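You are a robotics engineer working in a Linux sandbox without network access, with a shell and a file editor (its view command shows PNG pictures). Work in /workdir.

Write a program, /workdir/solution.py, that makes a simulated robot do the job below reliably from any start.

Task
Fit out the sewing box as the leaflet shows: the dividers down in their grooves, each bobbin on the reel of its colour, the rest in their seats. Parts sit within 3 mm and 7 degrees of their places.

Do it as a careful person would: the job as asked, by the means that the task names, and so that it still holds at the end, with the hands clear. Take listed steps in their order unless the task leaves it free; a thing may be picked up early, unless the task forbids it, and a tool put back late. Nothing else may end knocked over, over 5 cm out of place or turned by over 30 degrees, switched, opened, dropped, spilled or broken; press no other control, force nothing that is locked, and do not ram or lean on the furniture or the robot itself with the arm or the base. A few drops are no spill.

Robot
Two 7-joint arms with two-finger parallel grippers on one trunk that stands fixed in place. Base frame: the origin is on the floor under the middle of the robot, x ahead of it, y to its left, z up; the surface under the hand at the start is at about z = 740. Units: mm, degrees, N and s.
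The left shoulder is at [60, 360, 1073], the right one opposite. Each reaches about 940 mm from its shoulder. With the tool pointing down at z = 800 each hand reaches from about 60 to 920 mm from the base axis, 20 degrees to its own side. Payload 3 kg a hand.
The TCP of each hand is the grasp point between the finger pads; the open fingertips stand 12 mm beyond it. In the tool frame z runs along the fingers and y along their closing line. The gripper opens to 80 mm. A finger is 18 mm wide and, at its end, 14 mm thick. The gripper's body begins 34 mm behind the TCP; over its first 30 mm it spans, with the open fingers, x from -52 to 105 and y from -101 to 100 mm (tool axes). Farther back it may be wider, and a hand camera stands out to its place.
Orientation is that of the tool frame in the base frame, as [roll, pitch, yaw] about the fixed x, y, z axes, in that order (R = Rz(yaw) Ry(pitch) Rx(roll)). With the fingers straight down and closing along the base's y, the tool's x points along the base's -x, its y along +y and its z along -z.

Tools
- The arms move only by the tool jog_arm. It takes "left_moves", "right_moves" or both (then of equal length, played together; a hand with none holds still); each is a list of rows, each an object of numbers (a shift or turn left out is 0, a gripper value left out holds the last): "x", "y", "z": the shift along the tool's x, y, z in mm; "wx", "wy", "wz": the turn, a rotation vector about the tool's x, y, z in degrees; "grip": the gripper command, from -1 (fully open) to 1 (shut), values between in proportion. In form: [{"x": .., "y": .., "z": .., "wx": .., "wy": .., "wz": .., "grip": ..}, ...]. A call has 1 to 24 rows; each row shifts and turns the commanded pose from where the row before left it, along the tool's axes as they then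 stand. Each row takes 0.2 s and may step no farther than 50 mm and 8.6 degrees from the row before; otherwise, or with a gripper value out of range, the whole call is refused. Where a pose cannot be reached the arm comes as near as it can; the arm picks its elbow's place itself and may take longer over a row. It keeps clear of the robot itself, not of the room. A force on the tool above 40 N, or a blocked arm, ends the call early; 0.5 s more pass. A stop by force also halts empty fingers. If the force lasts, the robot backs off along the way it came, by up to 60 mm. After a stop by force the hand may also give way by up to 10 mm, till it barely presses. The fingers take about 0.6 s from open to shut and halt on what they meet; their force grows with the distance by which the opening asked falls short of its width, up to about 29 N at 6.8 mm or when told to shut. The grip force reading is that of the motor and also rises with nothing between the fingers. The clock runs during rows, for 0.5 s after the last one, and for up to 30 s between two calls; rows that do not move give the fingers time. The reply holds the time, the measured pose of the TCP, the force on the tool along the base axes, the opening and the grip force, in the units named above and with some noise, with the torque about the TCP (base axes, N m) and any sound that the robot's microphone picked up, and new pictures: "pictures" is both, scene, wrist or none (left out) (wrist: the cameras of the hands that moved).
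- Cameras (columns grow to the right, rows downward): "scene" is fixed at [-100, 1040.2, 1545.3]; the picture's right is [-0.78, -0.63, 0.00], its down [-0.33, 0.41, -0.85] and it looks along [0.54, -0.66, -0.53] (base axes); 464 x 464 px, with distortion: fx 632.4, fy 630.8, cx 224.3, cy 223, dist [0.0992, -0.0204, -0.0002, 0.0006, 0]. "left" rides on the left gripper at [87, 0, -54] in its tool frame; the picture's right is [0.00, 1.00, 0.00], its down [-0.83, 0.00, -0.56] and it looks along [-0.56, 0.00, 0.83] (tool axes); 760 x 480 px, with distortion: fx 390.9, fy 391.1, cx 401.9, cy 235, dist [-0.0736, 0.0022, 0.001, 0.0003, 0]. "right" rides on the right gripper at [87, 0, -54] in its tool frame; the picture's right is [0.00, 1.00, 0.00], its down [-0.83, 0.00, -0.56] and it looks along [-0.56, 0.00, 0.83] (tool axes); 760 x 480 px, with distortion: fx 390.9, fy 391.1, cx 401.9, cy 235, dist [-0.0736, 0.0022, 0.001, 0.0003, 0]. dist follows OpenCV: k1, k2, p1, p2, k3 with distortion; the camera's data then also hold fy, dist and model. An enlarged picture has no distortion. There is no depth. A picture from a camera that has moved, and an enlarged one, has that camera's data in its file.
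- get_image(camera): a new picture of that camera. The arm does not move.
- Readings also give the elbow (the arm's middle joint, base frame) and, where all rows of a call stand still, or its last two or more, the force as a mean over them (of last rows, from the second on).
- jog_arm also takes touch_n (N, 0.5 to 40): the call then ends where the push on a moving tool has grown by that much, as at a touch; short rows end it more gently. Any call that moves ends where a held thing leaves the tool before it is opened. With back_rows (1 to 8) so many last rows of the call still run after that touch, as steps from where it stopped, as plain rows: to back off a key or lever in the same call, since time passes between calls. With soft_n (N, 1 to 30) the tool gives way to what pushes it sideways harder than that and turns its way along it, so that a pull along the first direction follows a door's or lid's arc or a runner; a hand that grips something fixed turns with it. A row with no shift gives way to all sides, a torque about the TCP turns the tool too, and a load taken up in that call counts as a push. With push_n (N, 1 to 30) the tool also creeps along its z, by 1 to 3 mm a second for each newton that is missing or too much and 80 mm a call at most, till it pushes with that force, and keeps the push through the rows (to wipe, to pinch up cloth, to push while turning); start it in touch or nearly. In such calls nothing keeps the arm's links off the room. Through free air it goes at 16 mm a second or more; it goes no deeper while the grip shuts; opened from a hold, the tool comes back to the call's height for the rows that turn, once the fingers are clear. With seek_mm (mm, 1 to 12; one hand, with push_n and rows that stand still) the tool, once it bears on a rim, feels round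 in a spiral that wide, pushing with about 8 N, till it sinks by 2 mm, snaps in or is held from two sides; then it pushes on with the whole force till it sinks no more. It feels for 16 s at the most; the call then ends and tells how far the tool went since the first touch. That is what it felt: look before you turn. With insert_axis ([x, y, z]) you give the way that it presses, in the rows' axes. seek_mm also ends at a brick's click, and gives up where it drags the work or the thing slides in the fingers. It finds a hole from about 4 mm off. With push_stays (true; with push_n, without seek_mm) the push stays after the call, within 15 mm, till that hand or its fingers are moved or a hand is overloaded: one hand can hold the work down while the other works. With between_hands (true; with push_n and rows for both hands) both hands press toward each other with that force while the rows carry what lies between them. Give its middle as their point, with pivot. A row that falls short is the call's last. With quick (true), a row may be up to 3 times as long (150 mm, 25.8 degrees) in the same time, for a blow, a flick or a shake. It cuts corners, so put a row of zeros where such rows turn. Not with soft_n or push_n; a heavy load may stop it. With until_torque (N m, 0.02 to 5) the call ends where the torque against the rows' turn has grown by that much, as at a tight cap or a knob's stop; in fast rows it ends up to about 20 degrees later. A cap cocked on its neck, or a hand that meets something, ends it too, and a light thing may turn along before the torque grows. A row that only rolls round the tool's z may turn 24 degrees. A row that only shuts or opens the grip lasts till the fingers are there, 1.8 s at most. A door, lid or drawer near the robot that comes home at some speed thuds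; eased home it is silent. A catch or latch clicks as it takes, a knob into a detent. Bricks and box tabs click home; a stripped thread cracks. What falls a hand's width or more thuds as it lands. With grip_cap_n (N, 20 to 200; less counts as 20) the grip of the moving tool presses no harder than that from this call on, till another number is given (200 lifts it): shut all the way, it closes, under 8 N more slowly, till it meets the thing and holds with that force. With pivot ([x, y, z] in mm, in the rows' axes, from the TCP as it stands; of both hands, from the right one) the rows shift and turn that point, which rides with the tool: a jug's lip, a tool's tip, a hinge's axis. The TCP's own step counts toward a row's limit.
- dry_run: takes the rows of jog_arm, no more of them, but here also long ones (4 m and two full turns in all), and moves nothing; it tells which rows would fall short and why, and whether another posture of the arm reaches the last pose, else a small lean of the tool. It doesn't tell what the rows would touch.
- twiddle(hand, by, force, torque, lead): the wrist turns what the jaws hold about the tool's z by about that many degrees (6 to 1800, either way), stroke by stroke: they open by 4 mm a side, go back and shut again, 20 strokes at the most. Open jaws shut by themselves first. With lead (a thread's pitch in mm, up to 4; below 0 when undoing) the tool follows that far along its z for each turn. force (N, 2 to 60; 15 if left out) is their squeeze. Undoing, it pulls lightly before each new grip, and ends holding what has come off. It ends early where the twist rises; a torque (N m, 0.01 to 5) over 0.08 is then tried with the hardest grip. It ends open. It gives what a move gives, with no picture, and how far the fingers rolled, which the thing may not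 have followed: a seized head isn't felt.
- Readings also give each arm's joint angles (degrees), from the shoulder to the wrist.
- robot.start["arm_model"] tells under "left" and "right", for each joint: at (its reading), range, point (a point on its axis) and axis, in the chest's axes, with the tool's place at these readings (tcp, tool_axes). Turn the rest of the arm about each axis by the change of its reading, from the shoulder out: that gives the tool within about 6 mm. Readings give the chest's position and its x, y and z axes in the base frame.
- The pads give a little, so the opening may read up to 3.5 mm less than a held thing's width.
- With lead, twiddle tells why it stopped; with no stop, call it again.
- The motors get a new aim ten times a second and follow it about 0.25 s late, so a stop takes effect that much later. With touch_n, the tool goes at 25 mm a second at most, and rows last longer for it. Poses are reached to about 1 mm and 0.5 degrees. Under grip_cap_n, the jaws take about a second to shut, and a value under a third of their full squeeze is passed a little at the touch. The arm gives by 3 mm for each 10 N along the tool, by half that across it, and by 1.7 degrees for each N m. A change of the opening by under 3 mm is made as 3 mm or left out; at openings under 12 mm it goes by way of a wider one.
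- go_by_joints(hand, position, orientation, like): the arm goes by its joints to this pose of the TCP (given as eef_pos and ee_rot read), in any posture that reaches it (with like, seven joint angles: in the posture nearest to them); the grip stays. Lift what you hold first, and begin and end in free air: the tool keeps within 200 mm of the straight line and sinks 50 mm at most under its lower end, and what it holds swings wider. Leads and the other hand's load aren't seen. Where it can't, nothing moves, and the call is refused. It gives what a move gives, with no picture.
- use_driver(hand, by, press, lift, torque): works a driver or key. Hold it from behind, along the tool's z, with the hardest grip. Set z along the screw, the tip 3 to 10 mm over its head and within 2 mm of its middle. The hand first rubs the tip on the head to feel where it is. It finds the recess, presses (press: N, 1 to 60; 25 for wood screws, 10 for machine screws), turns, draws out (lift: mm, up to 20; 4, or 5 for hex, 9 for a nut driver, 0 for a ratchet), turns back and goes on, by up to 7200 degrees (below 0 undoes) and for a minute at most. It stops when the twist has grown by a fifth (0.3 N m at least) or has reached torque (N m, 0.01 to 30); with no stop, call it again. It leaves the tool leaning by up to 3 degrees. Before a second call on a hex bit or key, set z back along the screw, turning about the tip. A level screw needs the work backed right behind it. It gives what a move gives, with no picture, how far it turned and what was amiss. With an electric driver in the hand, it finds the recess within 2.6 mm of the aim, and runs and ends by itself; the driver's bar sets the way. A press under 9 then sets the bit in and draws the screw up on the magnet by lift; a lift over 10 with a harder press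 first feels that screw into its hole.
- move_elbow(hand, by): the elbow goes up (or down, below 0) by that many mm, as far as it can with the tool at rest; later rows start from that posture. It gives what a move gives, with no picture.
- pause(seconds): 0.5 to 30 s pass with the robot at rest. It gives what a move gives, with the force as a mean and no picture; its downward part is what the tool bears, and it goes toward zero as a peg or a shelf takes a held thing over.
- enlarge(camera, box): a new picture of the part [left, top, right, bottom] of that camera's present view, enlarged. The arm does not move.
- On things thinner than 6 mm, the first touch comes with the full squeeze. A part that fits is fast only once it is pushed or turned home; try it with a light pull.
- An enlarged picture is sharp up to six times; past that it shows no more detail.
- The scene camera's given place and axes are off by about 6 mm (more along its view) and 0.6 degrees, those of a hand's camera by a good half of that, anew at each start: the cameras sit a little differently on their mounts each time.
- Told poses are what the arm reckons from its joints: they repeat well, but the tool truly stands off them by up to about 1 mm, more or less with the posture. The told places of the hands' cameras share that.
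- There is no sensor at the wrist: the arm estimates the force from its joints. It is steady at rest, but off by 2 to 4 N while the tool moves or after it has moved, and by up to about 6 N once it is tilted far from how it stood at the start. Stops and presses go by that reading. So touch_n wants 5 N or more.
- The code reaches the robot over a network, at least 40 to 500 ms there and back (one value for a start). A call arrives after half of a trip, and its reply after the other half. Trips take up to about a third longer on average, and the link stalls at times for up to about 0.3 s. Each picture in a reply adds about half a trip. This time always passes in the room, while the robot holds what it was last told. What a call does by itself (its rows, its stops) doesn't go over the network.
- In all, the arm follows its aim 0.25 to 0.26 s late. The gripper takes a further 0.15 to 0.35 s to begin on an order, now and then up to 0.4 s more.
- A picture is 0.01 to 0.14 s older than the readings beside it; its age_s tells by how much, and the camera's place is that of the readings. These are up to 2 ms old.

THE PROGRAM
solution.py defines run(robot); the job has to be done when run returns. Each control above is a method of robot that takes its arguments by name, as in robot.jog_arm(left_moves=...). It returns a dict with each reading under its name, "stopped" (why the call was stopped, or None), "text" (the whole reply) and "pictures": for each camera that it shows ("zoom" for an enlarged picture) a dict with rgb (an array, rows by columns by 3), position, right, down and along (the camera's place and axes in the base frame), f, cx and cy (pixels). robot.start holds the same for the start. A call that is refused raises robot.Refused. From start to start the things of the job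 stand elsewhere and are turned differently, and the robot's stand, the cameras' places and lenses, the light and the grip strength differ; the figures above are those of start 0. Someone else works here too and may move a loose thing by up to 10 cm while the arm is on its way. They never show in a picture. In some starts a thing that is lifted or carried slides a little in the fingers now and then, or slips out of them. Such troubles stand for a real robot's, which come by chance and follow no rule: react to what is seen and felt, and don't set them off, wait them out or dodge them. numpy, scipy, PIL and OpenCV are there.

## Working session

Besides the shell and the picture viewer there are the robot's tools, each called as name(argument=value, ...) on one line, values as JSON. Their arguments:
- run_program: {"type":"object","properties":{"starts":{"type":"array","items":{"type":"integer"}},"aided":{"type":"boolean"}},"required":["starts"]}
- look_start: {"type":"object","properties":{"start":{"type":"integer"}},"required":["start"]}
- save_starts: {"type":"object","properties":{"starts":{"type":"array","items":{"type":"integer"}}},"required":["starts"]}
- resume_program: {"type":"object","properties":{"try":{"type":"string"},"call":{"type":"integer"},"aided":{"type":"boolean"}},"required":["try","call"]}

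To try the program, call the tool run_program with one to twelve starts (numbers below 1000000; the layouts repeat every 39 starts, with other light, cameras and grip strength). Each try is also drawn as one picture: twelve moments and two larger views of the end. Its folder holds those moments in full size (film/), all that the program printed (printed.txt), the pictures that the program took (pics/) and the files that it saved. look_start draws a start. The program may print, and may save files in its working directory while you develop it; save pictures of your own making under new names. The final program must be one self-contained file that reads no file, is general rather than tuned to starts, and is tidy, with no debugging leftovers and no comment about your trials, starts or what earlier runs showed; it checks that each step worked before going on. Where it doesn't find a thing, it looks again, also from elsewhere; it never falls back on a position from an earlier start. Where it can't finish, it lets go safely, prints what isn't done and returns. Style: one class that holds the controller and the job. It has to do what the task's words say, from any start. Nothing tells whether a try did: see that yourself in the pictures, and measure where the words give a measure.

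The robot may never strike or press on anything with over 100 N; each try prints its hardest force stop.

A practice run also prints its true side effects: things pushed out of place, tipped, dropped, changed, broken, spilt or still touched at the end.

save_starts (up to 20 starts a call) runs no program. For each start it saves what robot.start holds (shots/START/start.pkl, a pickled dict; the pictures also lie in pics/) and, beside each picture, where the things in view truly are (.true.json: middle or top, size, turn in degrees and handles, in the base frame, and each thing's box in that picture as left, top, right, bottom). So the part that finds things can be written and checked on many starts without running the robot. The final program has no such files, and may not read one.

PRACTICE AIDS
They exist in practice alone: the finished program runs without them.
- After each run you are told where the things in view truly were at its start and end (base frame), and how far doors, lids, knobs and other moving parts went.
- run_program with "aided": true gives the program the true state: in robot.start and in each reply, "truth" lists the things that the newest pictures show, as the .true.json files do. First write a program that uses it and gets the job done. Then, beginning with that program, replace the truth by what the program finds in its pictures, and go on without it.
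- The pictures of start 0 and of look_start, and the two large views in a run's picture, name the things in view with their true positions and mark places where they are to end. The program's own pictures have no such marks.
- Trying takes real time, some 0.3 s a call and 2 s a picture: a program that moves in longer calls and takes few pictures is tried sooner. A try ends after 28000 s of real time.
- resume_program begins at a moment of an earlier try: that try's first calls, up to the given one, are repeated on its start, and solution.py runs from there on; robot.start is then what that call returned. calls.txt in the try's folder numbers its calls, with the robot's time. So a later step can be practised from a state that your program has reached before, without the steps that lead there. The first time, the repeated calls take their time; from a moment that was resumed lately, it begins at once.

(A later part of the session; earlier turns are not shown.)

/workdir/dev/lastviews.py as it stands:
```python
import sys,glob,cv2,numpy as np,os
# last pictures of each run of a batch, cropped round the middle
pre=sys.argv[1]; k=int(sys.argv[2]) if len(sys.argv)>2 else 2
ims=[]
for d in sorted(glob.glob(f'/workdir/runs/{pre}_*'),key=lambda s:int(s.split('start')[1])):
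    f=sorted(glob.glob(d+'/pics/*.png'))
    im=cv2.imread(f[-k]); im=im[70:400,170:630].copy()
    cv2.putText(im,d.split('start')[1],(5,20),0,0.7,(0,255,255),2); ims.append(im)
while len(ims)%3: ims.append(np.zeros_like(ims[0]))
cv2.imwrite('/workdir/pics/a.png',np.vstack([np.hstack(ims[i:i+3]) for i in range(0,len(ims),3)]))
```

run_program(starts=[7022,7025,7028,7031,7034,7037,7040,7043,7046,7049,7052,7055])

```text
start 7022: the program ran to its end; ended at 724 s after 262 calls; force stops 0; side effects: none; picture: runs/067_start7022/film.png
truly, at the start (base frame, mm): sewing box middle [633.0, 130.0, 774.0], turned -90.0 degrees; long divider middle [615.0, 448.0, 759.0], turned 16.0 degrees; short divider middle [625.0, 413.0, 759.0], turned 16.0 degrees; short divider middle [635.0, 379.0, 759.0], turned 16.0 degrees; red cotton reel middle [386.0, -160.0, 760.0], turned 78.0 degrees; red bobbin middle [786.0, -42.0, 746.0], turned -124.0 degrees; yellow cotton reel middle [842.0, -93.0, 760.0], turned 47.0 degrees; yellow bobbin middle [671.0, -314.0, 746.0], turned 83.0 degrees; green cotton reel middle [708.0, -81.0, 760.0], turned -68.0 degrees; green bobbin middle [785.0, -260.0, 746.0], turned 161.0 degrees; blue cotton reel middle [562.0, -220.0, 760.0], turned 102.0 degrees; blue bobbin middle [890.0, -165.0, 746.0], turned 167.0 degrees; purple cotton reel middle [666.0, -250.0, 760.0], turned -72.0 degrees; purple bobbin middle [769.0, 173.0, 746.0], turned -151.0 degrees; needle tube middle [651.0, -138.0, 772.0], turned -83.0 degrees; round tape measure middle [444.0, 78.0, 750.0], turned -26.0 degrees
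truly, at the end (base frame, mm): sewing box middle [633.0, 130.0, 774.0], turned -90.0 degrees; long divider middle [633.0, 130.0, 765.0], turned -90.0 degrees; short divider middle [633.0, 174.0, 765.0], turned 0.0 degrees; short divider middle [633.0, 85.0, 765.0], turned 0.0 degrees; red cotton reel middle [673.0, 239.0, 772.0], turned 63.0 degrees; red bobbin middle [674.0, 239.0, 798.0], turned -44.0 degrees; yellow cotton reel middle [673.0, 197.0, 772.0], turned 113.0 degrees; yellow bobbin middle [674.0, 197.0, 798.0], turned -91.0 degrees; green cotton reel middle [672.0, 150.0, 772.0], turned -43.0 degrees; green bobbin middle [673.0, 150.0, 798.0], turned -169.0 degrees; blue cotton reel middle [674.0, 62.0, 772.0], turned 157.0 degrees; blue bobbin middle [673.0, 62.0, 798.0], turned 67.0 degrees; purple cotton reel middle [673.0, 20.0, 772.0], turned -7.0 degrees; purple bobbin middle [673.0, 21.0, 798.0], turned -21.0 degrees; needle tube middle [672.0, 109.0, 784.0], turned -62.0 degrees; round tape measure middle [595.0, 217.0, 762.0], turned -6.0 degrees
yellow bobbin: it slipped out of the fingers
tape measure: it is not where it was
The box is fitted out.

start 7025: the program ran to its end; ended at 699 s after 233 calls; force stops 0; side effects: none; picture: runs/067_start7025/film.png
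truly, at the start (base frame, mm): sewing box middle [504.0, 205.0, 774.0], turned -86.0 degrees; long divider middle [678.0, 480.0, 759.0], turned -13.0 degrees; short divider middle [670.0, 445.0, 759.0], turned -13.0 degrees; short divider middle [662.0, 410.0, 759.0], turned -13.0 degrees; red cotton reel middle [611.0, -71.0, 760.0], turned 34.0 degrees; red bobbin middle [584.0, -217.0, 746.0], turned -93.0 degrees; yellow cotton reel middle [795.0, -36.0, 760.0], turned -155.0 degrees; yellow bobbin middle [784.0, 254.0, 746.0], turned 43.0 degrees; green cotton reel middle [454.0, -9.0, 760.0], turned 54.0 degrees; green bobbin middle [646.0, -9.0, 746.0], turned 40.0 degrees; blue cotton reel middle [546.0, -8.0, 760.0], turned 123.0 degrees; blue bobbin middle [892.0, -96.0, 746.0], turned -158.0 degrees; purple cotton reel middle [819.0, 26.0, 760.0], turned 1.0 degrees; purple bobbin middle [790.0, -185.0, 746.0], turned 119.0 degrees; needle tube middle [704.0, -176.0, 772.0], turned 4.0 degrees; round tape measure middle [868.0, -204.0, 750.0], turned -17.0 degrees
truly, at the end (base frame, mm): sewing box middle [504.0, 205.0, 774.0], turned -85.0 degrees; long divider middle [504.0, 205.0, 765.0], turned -85.0 degrees; short divider middle [500.0, 250.0, 765.0], turned 5.0 degrees; short divider middle [507.0, 160.0, 765.0], turned 5.0 degrees; red cotton reel middle [536.0, 316.0, 772.0], turned -1.0 degrees; red bobbin middle [535.0, 317.0, 798.0], turned -53.0 degrees; yellow cotton reel middle [539.0, 276.0, 772.0], turned -76.0 degrees; yellow bobbin middle [538.0, 276.0, 798.0], turned 48.0 degrees; green cotton reel middle [542.0, 228.0, 772.0], turned 85.0 degrees; green bobbin middle [541.0, 228.0, 798.0], turned 55.0 degrees; blue cotton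 reel middle [549.0, 141.0, 772.0], turned 168.0 degrees; blue bobbin middle [549.0, 140.0, 798.0], turned 132.0 degrees; purple cotton reel middle [553.0, 100.0, 772.0], turned 115.0 degrees; purple bobbin middle [552.0, 100.0, 798.0], turned 149.0 degrees; needle tube middle [545.0, 187.0, 784.0], turned 39.0 degrees; round tape measure middle [458.0, 290.0, 762.0], turned -22.0 degrees
The box is fitted out.

start 7028: the program ran to its end; ended at 754 s after 260 calls; force stops 0; side effects: none; picture: runs/067_start7028/film.png
truly, at the start (base frame, mm): sewing box middle [654.0, 260.0, 774.0], turned 174.0 degrees; long divider middle [705.0, 494.0, 759.0], turned 28.0 degrees; short divider middle [722.0, 462.0, 759.0], turned 28.0 degrees; short divider middle [739.0, 431.0, 759.0], turned 28.0 degrees; red cotton reel middle [474.0, 150.0, 760.0], turned -171.0 degrees; red bobbin middle [672.0, 31.0, 746.0], turned 7.0 degrees; yellow cotton reel middle [914.0, -152.0, 760.0], turned -149.0 degrees; yellow bobbin middle [602.0, 101.0, 746.0], turned -80.0 degrees; green cotton reel middle [617.0, 25.0, 760.0], turned -37.0 degrees; green bobbin middle [629.0, -32.0, 746.0], turned -41.0 degrees; blue cotton reel middle [788.0, -88.0, 760.0], turned -121.0 degrees; blue bobbin middle [475.0, 52.0, 746.0], turned -147.0 degrees; purple cotton reel middle [455.0, -91.0, 760.0], turned 107.0 degrees; purple bobbin middle [567.0, -19.0, 746.0], turned 141.0 degrees; needle tube middle [789.0, -2.0, 772.0], turned 48.0 degrees; round tape measure middle [780.0, 113.0, 750.0], turned 107.0 degrees
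truly, at the end (base frame, mm): sewing box middle [654.0, 260.0, 774.0], turned 174.0 degrees; long divider middle [654.0, 260.0, 765.0], turned -6.0 degrees; short divider middle [699.0, 255.0, 765.0], turned -96.0 degrees; short divider middle [609.0, 265.0, 765.0], turned -96.0 degrees; red cotton reel middle [759.0, 209.0, 772.0], turned -166.0 degrees; red bobbin middle [759.0, 209.0, 798.0], turned 22.0 degrees; yellow cotton reel middle [718.0, 214.0, 772.0], turned -145.0 degrees; yellow bobbin middle [717.0, 214.0, 798.0], turned -65.0 degrees; green cotton reel middle [670.0, 217.0, 772.0], turned -12.0 degrees; green bobbin middle [671.0, 218.0, 798.0], turned -16.0 degrees; blue cotton reel middle [583.0, 227.0, 772.0], turned -133.0 degrees; blue bobbin middle [583.0, 227.0, 798.0], turned -127.0 degrees; purple cotton reel middle [542.0, 231.0, 772.0], turned 87.0 degrees; purple bobbin middle [542.0, 232.0, 798.0], turned 156.0 degrees; needle tube middle [630.0, 222.0, 784.0], turned 48.0 degrees; round tape measure middle [746.0, 290.0, 762.0], turned 7.0 degrees
blue reel: it is not where it was
The box is fitted out.

start 7031: the program ran to its end; ended at 653 s after 247 calls; force stops 0; side effects: none; picture: runs/067_start7031/film.png
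truly, at the start (base frame, mm): sewing box middle [522.0, 308.0, 774.0], turned -8.0 degrees; long divider middle [575.0, 526.0, 759.0], turned -8.0 degrees; short divider middle [570.0, 490.0, 759.0], turned -8.0 degrees; short divider middle [565.0, 455.0, 759.0], turned -8.0 degrees; red cotton reel middle [699.0, 89.0, 760.0], turned -174.0 degrees; red bobbin middle [535.0, 51.0, 746.0], turned 3.0 degrees; yellow cotton reel middle [765.0, -148.0, 760.0], turned 41.0 degrees; yellow bobbin middle [695.0, -184.0, 746.0], turned -78.0 degrees; green cotton reel middle [538.0, 6.0, 760.0], turned -146.0 degrees; green bobbin middle [684.0, 171.0, 746.0], turned 24.0 degrees; blue cotton reel middle [631.0, -57.0, 760.0], turned 133.0 degrees; blue bobbin middle [527.0, 107.0, 746.0], turned 145.0 degrees; purple cotton reel middle [474.0, -4.0, 760.0], turned 73.0 degrees; purple bobbin middle [753.0, 26.0, 746.0], turned -135.0 degrees; needle tube middle [755.0, 88.0, 772.0], turned 8.0 degrees; round tape measure middle [602.0, 51.0, 750.0], turned -127.0 degrees
truly, at the end (base frame, mm): sewing box middle [522.0, 308.0, 774.0], turned -8.0 degrees; long divider middle [522.0, 308.0, 765.0], turned -8.0 degrees; short divider middle [478.0, 314.0, 765.0], turned 82.0 degrees; short divider middle [567.0, 302.0, 765.0], turned 82.0 degrees; red cotton reel middle [420.0, 363.0, 772.0], turned -144.0 degrees; red bobbin middle [420.0, 363.0, 798.0], turned 43.0 degrees; yellow cotton reel middle [461.0, 357.0, 772.0], turned 61.0 degrees; yellow bobbin middle [460.0, 358.0, 798.0], turned 107.0 degrees; green cotton reel middle [508.0, 351.0, 772.0], turned -111.0 degrees; green bobbin middle [508.0, 351.0, 798.0], turned 39.0 degrees; blue cotton reel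 middle [595.0, 338.0, 772.0], turned 167.0 degrees; blue bobbin middle [595.0, 339.0, 798.0], turned 170.0 degrees; purple cotton reel middle [636.0, 333.0, 772.0], turned 108.0 degrees; purple bobbin middle [636.0, 333.0, 798.0], turned 169.0 degrees; needle tube middle [548.0, 345.0, 784.0], turned 23.0 degrees; round tape measure middle [430.0, 283.0, 762.0], turned -57.0 degrees
The box is fitted out.

start 7034: the program ran to its end; ended at 735 s after 273 calls; force stops 0; side effects: none; picture: runs/067_start7034/film.png
truly, at the start (base frame, mm): sewing box middle [695.0, 200.0, 774.0], turned -82.0 degrees; long divider middle [662.0, 470.0, 759.0], turned -23.0 degrees; short divider middle [648.0, 437.0, 759.0], turned -23.0 degrees; short divider middle [634.0, 404.0, 759.0], turned -23.0 degrees; red cotton reel middle [509.0, 196.0, 760.0], turned 135.0 degrees; red bobbin middle [525.0, 119.0, 746.0], turned 77.0 degrees; yellow cotton reel middle [618.0, -163.0, 760.0], turned -158.0 degrees; yellow bobbin middle [734.0, -16.0, 746.0], turned -135.0 degrees; green cotton reel middle [555.0, -141.0, 760.0], turned -146.0 degrees; green bobbin middle [489.0, -159.0, 746.0], turned -87.0 degrees; blue cotton reel middle [927.0, -141.0, 760.0], turned 43.0 degrees; blue bobbin middle [780.0, -152.0, 746.0], turned 165.0 degrees; purple cotton reel middle [718.0, -106.0, 760.0], turned -89.0 degrees; purple bobbin middle [580.0, -33.0, 746.0], turned 49.0 degrees; needle tube middle [516.0, -254.0, 772.0], turned 125.0 degrees; round tape measure middle [837.0, -84.0, 750.0], turned -115.0 degrees
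truly, at the end (base frame, mm): sewing box middle [695.0, 200.0, 774.0], turned -82.0 degrees; long divider middle [695.0, 200.0, 765.0], turned -82.0 degrees; short divider middle [689.0, 244.0, 765.0], turned 8.0 degrees; short divider middle [701.0, 155.0, 765.0], turned 8.0 degrees; red cotton reel middle [720.0, 313.0, 772.0], turned 91.0 degrees; red bobbin middle [720.0, 313.0, 798.0], turned 107.0 degrees; yellow cotton reel middle [726.0, 272.0, 772.0], turned 177.0 degrees; yellow bobbin middle [726.0, 273.0, 798.0], turned -105.0 degrees; green cotton reel middle [732.0, 225.0, 772.0], turned -166.0 degrees; green bobbin middle [733.0, 225.0, 798.0], turned -46.0 degrees; blue cotton reel middle [744.0, 137.0, 772.0], turned -11.0 degrees; blue bobbin middle [745.0, 138.0, 798.0], turned -165.0 degrees; purple cotton reel middle [750.0, 97.0, 772.0], turned 41.0 degrees; purple bobbin middle [750.0, 97.0, 798.0], turned 69.0 degrees; needle tube middle [737.0, 185.0, 784.0], turned 150.0 degrees; round tape measure middle [645.0, 281.0, 762.0], turned -100.0 degrees
The box is fitted out.

start 7037: the program ran to its end; ended at 632 s after 241 calls; force stops 0; side effects: none; picture: runs/067_start7037/film.png
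truly, at the start (base frame, mm): sewing box middle [619.0, 121.0, 774.0], turned 176.0 degrees; long divider middle [635.0, 378.0, 759.0], turned -28.0 degrees; short divider middle [618.0, 346.0, 759.0], turned -28.0 degrees; short divider middle [602.0, 314.0, 759.0], turned -28.0 degrees; red cotton reel middle [734.0, -396.0, 760.0], turned -171.0 degrees; red bobbin middle [722.0, -110.0, 746.0], turned -20.0 degrees; yellow cotton reel middle [524.0, -325.0, 760.0], turned 177.0 degrees; yellow bobbin middle [491.0, -161.0, 746.0], turned -100.0 degrees; green cotton reel middle [365.0, -153.0, 760.0], turned -34.0 degrees; green bobbin middle [434.0, -23.0, 746.0], turned 82.0 degrees; blue cotton reel middle [584.0, -8.0, 760.0], turned -177.0 degrees; blue bobbin middle [776.0, -5.0, 746.0], turned 47.0 degrees; purple cotton reel middle [653.0, -153.0, 760.0], turned -21.0 degrees; purple bobbin middle [798.0, -117.0, 746.0], turned -95.0 degrees; needle tube middle [562.0, -167.0, 772.0], turned -107.0 degrees; round tape measure middle [928.0, -189.0, 750.0], turned 2.0 degrees
truly, at the end (base frame, mm): sewing box middle [619.0, 121.0, 774.0], turned 176.0 degrees; long divider middle [619.0, 121.0, 765.0], turned -4.0 degrees; short divider middle [665.0, 118.0, 765.0], turned -94.0 degrees; short divider middle [575.0, 124.0, 765.0], turned -94.0 degrees; red cotton reel middle [725.0, 73.0, 772.0], turned -152.0 degrees; red bobbin middle [726.0, 73.0, 798.0], turned -5.0 degrees; yellow cotton reel middle [684.0, 76.0, 772.0], turned -179.0 degrees; yellow bobbin middle [685.0, 76.0, 798.0], turned -90.0 degrees; green cotton reel middle [636.0, 79.0, 772.0], turned -54.0 degrees; green bobbin middle [637.0, 79.0, 798.0], turned 71.0 degrees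; blue cotton reel middle [549.0, 86.0, 772.0], turned 148.0 degrees; blue bobbin middle [549.0, 85.0, 798.0], turned -76.0 degrees; purple cotton reel middle [508.0, 89.0, 772.0], turned -26.0 degrees; purple bobbin middle [508.0, 89.0, 798.0], turned -65.0 degrees; needle tube middle [596.0, 82.0, 784.0], turned -83.0 degrees; round tape measure middle [710.0, 153.0, 762.0], turned 7.0 degrees
The box is fitted out.

start 7040: the program ran to its end; ended at 739 s after 240 calls; force stops 0; side effects: none; picture: runs/067_start7040/film.png
truly, at the start (base frame, mm): sewing box middle [500.0, 166.0, 774.0], turned -178.0 degrees; long divider middle [637.0, 411.0, 759.0], turned -4.0 degrees; short divider middle [634.0, 375.0, 759.0], turned -4.0 degrees; short divider middle [632.0, 340.0, 759.0], turned -4.0 degrees; red cotton reel middle [409.0, -65.0, 760.0], turned 99.0 degrees; red bobbin middle [623.0, -181.0, 746.0], turned 8.0 degrees; yellow cotton reel middle [542.0, -144.0, 760.0], turned -138.0 degrees; yellow bobbin middle [774.0, -280.0, 746.0], turned -127.0 degrees; green cotton reel middle [738.0, -367.0, 760.0], turned 124.0 degrees; green bobbin middle [599.0, -2.0, 746.0], turned 50.0 degrees; blue cotton reel middle [373.0, -291.0, 760.0], turned 94.0 degrees; blue bobbin middle [709.0, -240.0, 746.0], turned -105.0 degrees; purple cotton reel middle [716.0, -77.0, 760.0], turned -13.0 degrees; purple bobbin middle [751.0, 69.0, 746.0], turned 52.0 degrees; needle tube middle [664.0, -214.0, 772.0], turned 177.0 degrees; round tape measure middle [640.0, -99.0, 750.0], turned -119.0 degrees
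truly, at the end (base frame, mm): sewing box middle [500.0, 166.0, 774.0], turned -178.0 degrees; long divider middle [500.0, 166.0, 765.0], turned 2.0 degrees; short divider middle [545.0, 168.0, 765.0], turned -88.0 degrees; short divider middle [455.0, 165.0, 765.0], turned -88.0 degrees; red cotton reel middle [611.0, 129.0, 772.0], turned 73.0 degrees; red bobbin middle [610.0, 130.0, 798.0], turned -53.0 degrees; yellow cotton reel middle [570.0, 129.0, 772.0], turned -143.0 degrees; yellow bobbin middle [570.0, 128.0, 798.0], turned -87.0 degrees; green cotton reel middle [522.0, 128.0, 772.0], turned 144.0 degrees; green bobbin middle [522.0, 127.0, 798.0], turned 64.0 degrees; blue cotton reel middle [433.0, 124.0, 772.0], turned 98.0 degrees; blue bobbin middle [434.0, 124.0, 798.0], turned -55.0 degrees; purple cotton reel middle [393.0, 123.0, 772.0], turned -18.0 degrees; purple bobbin middle [393.0, 123.0, 798.0], turned 32.0 degrees; needle tube middle [480.0, 126.0, 784.0], turned -148.0 degrees; round tape measure middle [586.0, 208.0, 762.0], turned 90.0 degrees
blue bobbin: it is not where it was
The box is fitted out.

start 7043: the program ran to its end; ended at 743 s after 273 calls; force stops 0; side effects: none; picture: runs/067_start7043/film.png
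truly, at the start (base frame, mm): sewing box middle [598.0, 245.0, 774.0], turned -94.0 degrees; long divider middle [679.0, 538.0, 759.0], turned -7.0 degrees; short divider middle [675.0, 502.0, 759.0], turned -7.0 degrees; short divider middle [670.0, 467.0, 759.0], turned -7.0 degrees; red cotton reel middle [866.0, -28.0, 760.0], turned -89.0 degrees; red bobbin middle [754.0, 368.0, 746.0], turned 5.0 degrees; yellow cotton reel middle [432.0, 179.0, 760.0], turned 154.0 degrees; yellow bobbin middle [739.0, 75.0, 746.0], turned -157.0 degrees; green cotton reel middle [745.0, -128.0, 760.0], turned 129.0 degrees; green bobbin middle [356.0, -163.0, 746.0], turned 22.0 degrees; blue cotton reel middle [667.0, 68.0, 760.0], turned -88.0 degrees; blue bobbin middle [348.0, 214.0, 746.0], turned 30.0 degrees; purple cotton reel middle [645.0, -48.0, 760.0], turned -98.0 degrees; purple bobbin middle [551.0, -46.0, 746.0], turned -29.0 degrees; needle tube middle [597.0, 51.0, 772.0], turned 146.0 degrees; round tape measure middle [349.0, 90.0, 750.0], turned -83.0 degrees
truly, at the end (base frame, mm): sewing box middle [597.0, 245.0, 774.0], turned -94.0 degrees; long divider middle [597.0, 245.0, 765.0], turned -94.0 degrees; short divider middle [600.0, 290.0, 765.0], turned -4.0 degrees; short divider middle [594.0, 200.0, 765.0], turned -4.0 degrees; red cotton reel middle [645.0, 351.0, 772.0], turned -9.0 degrees; red bobbin middle [645.0, 351.0, 798.0], turned 20.0 degrees; yellow cotton reel middle [642.0, 310.0, 772.0], turned 99.0 degrees; yellow bobbin middle [643.0, 309.0, 798.0], turned -156.0 degrees; green cotton reel middle [639.0, 262.0, 772.0], turned 74.0 degrees; green bobbin middle [639.0, 261.0, 798.0], turned 71.0 degrees; blue cotton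 reel middle [633.0, 174.0, 772.0], turned -83.0 degrees; blue bobbin middle [632.0, 174.0, 798.0], turned 31.0 degrees; purple cotton reel middle [630.0, 133.0, 772.0], turned -53.0 degrees; purple bobbin middle [629.0, 134.0, 798.0], turned -24.0 degrees; needle tube middle [636.0, 221.0, 784.0], turned 136.0 degrees; round tape measure middle [566.0, 335.0, 762.0], turned -82.0 degrees
The box is fitted out.

start 7046: the program ran to its end; ended at 619 s after 238 calls; force stops 0; side effects: none; picture: runs/067_start7046/film.png
truly, at the start (base frame, mm): sewing box middle [695.0, 226.0, 774.0], turned -73.0 degrees; long divider middle [553.0, 543.0, 759.0], turned 24.0 degrees; short divider middle [568.0, 510.0, 759.0], turned 24.0 degrees; short divider middle [583.0, 478.0, 759.0], turned 24.0 degrees; red cotton reel middle [528.0, 351.0, 760.0], turned 22.0 degrees; red bobbin middle [507.0, 291.0, 746.0], turned -85.0 degrees; yellow cotton reel middle [472.0, -185.0, 760.0], turned 56.0 degrees; yellow bobbin middle [514.0, -132.0, 746.0], turned -138.0 degrees; green cotton reel middle [590.0, -7.0, 760.0], turned 163.0 degrees; green bobbin middle [829.0, -126.0, 746.0], turned 153.0 degrees; blue cotton reel middle [535.0, 113.0, 760.0], turned -144.0 degrees; blue bobbin middle [679.0, -21.0, 746.0], turned -113.0 degrees; purple cotton reel middle [601.0, -77.0, 760.0], turned -90.0 degrees; purple bobbin middle [722.0, -2.0, 746.0], turned 176.0 degrees; needle tube middle [673.0, 31.0, 772.0], turned 125.0 degrees; round tape measure middle [399.0, 245.0, 750.0], turned 31.0 degrees
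truly, at the end (base frame, mm): sewing box middle [695.0, 226.0, 774.0], turned -72.0 degrees; long divider middle [695.0, 226.0, 765.0], turned -72.0 degrees; short divider middle [681.0, 269.0, 765.0], turned 18.0 degrees; short divider middle [708.0, 183.0, 765.0], turned 18.0 degrees; red cotton reel middle [701.0, 341.0, 772.0], turned -33.0 degrees; red bobbin middle [700.0, 342.0, 798.0], turned -75.0 degrees; yellow cotton reel middle [713.0, 303.0, 772.0], turned 51.0 degrees; yellow bobbin middle [713.0, 302.0, 798.0], turned -98.0 degrees; green cotton reel middle [728.0, 257.0, 772.0], turned 138.0 degrees; green bobbin middle [727.0, 256.0, 798.0], turned -168.0 degrees; blue cotton reel middle [754.0, 173.0, 772.0], turned -169.0 degrees; blue bobbin middle [753.0, 173.0, 798.0], turned 172.0 degrees; purple cotton reel middle [765.0, 134.0, 772.0], turned -105.0 degrees; purple bobbin middle [766.0, 134.0, 798.0], turned -129.0 degrees; needle tube middle [739.0, 218.0, 784.0], turned 139.0 degrees; round tape measure middle [632.0, 298.0, 762.0], turned 31.0 degrees
The box is fitted out.

start 7049: the program ran to its end; ended at 834 s after 305 calls; force stops 0; side effects: none; picture: runs/067_start7049/film.png
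truly, at the start (base frame, mm): sewing box middle [702.0, 126.0, 774.0], turned -105.0 degrees; long divider middle [591.0, 420.0, 759.0], turned -26.0 degrees; short divider middle [575.0, 388.0, 759.0], turned -26.0 degrees; short divider middle [559.0, 356.0, 759.0], turned -26.0 degrees; red cotton reel middle [613.0, -329.0, 760.0], turned 137.0 degrees; red bobbin middle [809.0, -209.0, 746.0], turned -54.0 degrees; yellow cotton reel middle [595.0, -275.0, 760.0], turned 152.0 degrees; yellow bobbin middle [714.0, -72.0, 746.0], turned -1.0 degrees; green cotton reel middle [517.0, 205.0, 760.0], turned -147.0 degrees; green bobbin middle [669.0, -96.0, 746.0], turned -160.0 degrees; blue cotton reel middle [493.0, -10.0, 760.0], turned 45.0 degrees; blue bobbin middle [594.0, -168.0, 746.0], turned -6.0 degrees; purple cotton reel middle [550.0, 107.0, 760.0], turned 111.0 degrees; purple bobbin middle [617.0, -124.0, 746.0], turned -104.0 degrees; needle tube middle [762.0, -112.0, 772.0], turned -73.0 degrees; round tape measure middle [461.0, -306.0, 750.0], turned -97.0 degrees
truly, at the end (base frame, mm): sewing box middle [701.0, 126.0, 774.0], turned -105.0 degrees; long divider middle [700.0, 126.0, 765.0], turned -105.0 degrees; short divider middle [712.0, 170.0, 765.0], turned -15.0 degrees; short divider middle [689.0, 83.0, 765.0], turned -15.0 degrees; red cotton reel middle [768.0, 221.0, 772.0], turned -108.0 degrees; red bobbin middle [768.0, 221.0, 798.0], turned -34.0 degrees; yellow cotton reel middle [757.0, 181.0, 772.0], turned -110.0 degrees; yellow bobbin middle [757.0, 181.0, 798.0], turned 9.0 degrees; green cotton reel middle [745.0, 135.0, 772.0], turned 144.0 degrees; green bobbin middle [745.0, 135.0, 798.0], turned -136.0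 degrees; blue cotton reel middle [723.0, 50.0, 772.0], turned 70.0 degrees; blue bobbin middle [722.0, 50.0, 798.0], turned 8.0 degrees; purple cotton reel middle [712.0, 11.0, 772.0], turned 46.0 degrees; purple bobbin middle [712.0, 10.0, 798.0], turned -99.0 degrees; needle tube middle [734.0, 96.0, 784.0], turned 118.0 degrees; round tape measure middle [687.0, 221.0, 762.0], turned -102.0 degrees
yellow reel: it is not where it was
The box is fitted out.

start 7052: the program ran to its end; ended at 676 s after 224 calls; force stops 0; side effects: none; picture: runs/067_start7052/film.png
truly, at the start (base frame, mm): sewing box middle [491.0, 53.0, 774.0], turned -4.0 degrees; long divider middle [690.0, 389.0, 759.0], turned -3.0 degrees; short divider middle [689.0, 353.0, 759.0], turned -3.0 degrees; short divider middle [687.0, 317.0, 759.0], turned -3.0 degrees; red cotton reel middle [567.0, -106.0, 760.0], turned -78.0 degrees; red bobbin middle [755.0, -110.0, 746.0], turned 147.0 degrees; yellow cotton reel middle [345.0, -82.0, 760.0], turned -122.0 degrees; yellow bobbin middle [557.0, -156.0, 746.0], turned -25.0 degrees; green cotton reel middle [385.0, -195.0, 760.0], turned -145.0 degrees; green bobbin middle [722.0, -191.0, 746.0], turned 18.0 degrees; blue cotton reel middle [624.0, 186.0, 760.0], turned 151.0 degrees; blue bobbin middle [577.0, -376.0, 746.0], turned 129.0 degrees; purple cotton reel middle [727.0, 2.0, 760.0], turned 0.0 degrees; purple bobbin middle [419.0, -130.0, 746.0], turned -88.0 degrees; needle tube middle [516.0, -160.0, 772.0], turned 16.0 degrees; round tape measure middle [606.0, -232.0, 750.0], turned 165.0 degrees
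truly, at the end (base frame, mm): sewing box middle [492.0, 52.0, 774.0], turned -4.0 degrees; long divider middle [492.0, 53.0, 765.0], turned -4.0 degrees; short divider middle [447.0, 56.0, 765.0], turned -94.0 degrees; short divider middle [536.0, 50.0, 765.0], turned -94.0 degrees; red cotton reel middle [386.0, 99.0, 772.0], turned -93.0 degrees; red bobbin middle [386.0, 99.0, 798.0], turned -173.0 degrees; yellow cotton reel middle [427.0, 97.0, 772.0], turned -157.0 degrees; yellow bobbin middle [427.0, 96.0, 798.0], turned -25.0 degrees; green cotton reel middle [475.0, 93.0, 772.0], turned -154.0 degrees; green bobbin middle [475.0, 94.0, 798.0], turned 48.0 degrees; blue cotton reel middle [563.0, 88.0, 772.0], turned 166.0 degrees; blue bobbin middle [563.0, 88.0, 798.0], turned 174.0 degrees; purple cotton reel middle [604.0, 85.0, 772.0], turned 5.0 degrees; purple bobbin middle [604.0, 85.0, 798.0], turned -83.0 degrees; needle tube middle [515.0, 91.0, 784.0], turned 35.0 degrees; round tape measure middle [402.0, 20.0, 762.0], turned -165.0 degrees
The box is fitted out.

start 7055: the program ran to its end; ended at 739 s after 255 calls; force stops 0; side effects: none; picture: runs/067_start7055/film.png
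truly, at the start (base frame, mm): sewing box middle [484.0, 261.0, 774.0], turned 81.0 degrees; long divider middle [674.0, 521.0, 759.0], turned 3.0 degrees; short divider middle [676.0, 485.0, 759.0], turned 3.0 degrees; short divider middle [678.0, 449.0, 759.0], turned 3.0 degrees; red cotton reel middle [518.0, -245.0, 760.0], turned 120.0 degrees; red bobbin middle [620.0, 307.0, 746.0], turned -103.0 degrees; yellow cotton reel middle [343.0, 84.0, 760.0], turned -165.0 degrees; yellow bobbin middle [477.0, -92.0, 746.0], turned -121.0 degrees; green cotton reel middle [462.0, 31.0, 760.0], turned 44.0 degrees; green bobbin middle [422.0, -106.0, 746.0], turned 144.0 degrees; blue cotton reel middle [312.0, 161.0, 760.0], turned 67.0 degrees; blue bobbin middle [724.0, -114.0, 746.0], turned -101.0 degrees; purple cotton reel middle [627.0, 54.0, 760.0], turned 5.0 degrees; purple bobbin middle [534.0, 27.0, 746.0], turned -138.0 degrees; needle tube middle [620.0, -173.0, 772.0], turned 56.0 degrees; round tape measure middle [637.0, -42.0, 750.0], turned -23.0 degrees
truly, at the end (base frame, mm): sewing box middle [484.0, 260.0, 774.0], turned 81.0 degrees; long divider middle [484.0, 260.0, 765.0], turned -99.0 degrees; short divider middle [477.0, 216.0, 765.0], turned -9.0 degrees; short divider middle [491.0, 304.0, 765.0], turned 171.0 degrees; red cotton reel middle [426.0, 159.0, 772.0], turned 175.0 degrees; red bobbin middle [427.0, 159.0, 798.0], turned -122.0 degrees; yellow cotton reel middle [433.0, 199.0, 772.0], turned 150.0 degrees; yellow bobbin middle [434.0, 200.0, 798.0], turned -96.0 degrees; green cotton reel middle [441.0, 247.0, 772.0], turned 3.0 degrees; green bobbin middle [441.0, 248.0, 798.0], turned 169.0 degrees; blue cotton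 reel middle [455.0, 334.0, 772.0], turned 177.0 degrees; blue bobbin middle [456.0, 334.0, 798.0], turned -51.0 degrees; purple cotton reel middle [462.0, 374.0, 772.0], turned 100.0 degrees; purple bobbin middle [463.0, 374.0, 798.0], turned -66.0 degrees; needle tube middle [448.0, 287.0, 784.0], turned 96.0 degrees; round tape measure middle [507.0, 167.0, 762.0], turned 77.0 degrees
purple bobbin: it is not where it was
The box is fitted out.
```

```bash
cd /workdir; python3 dev/lastviews.py 067
```

```text
(no output)
```

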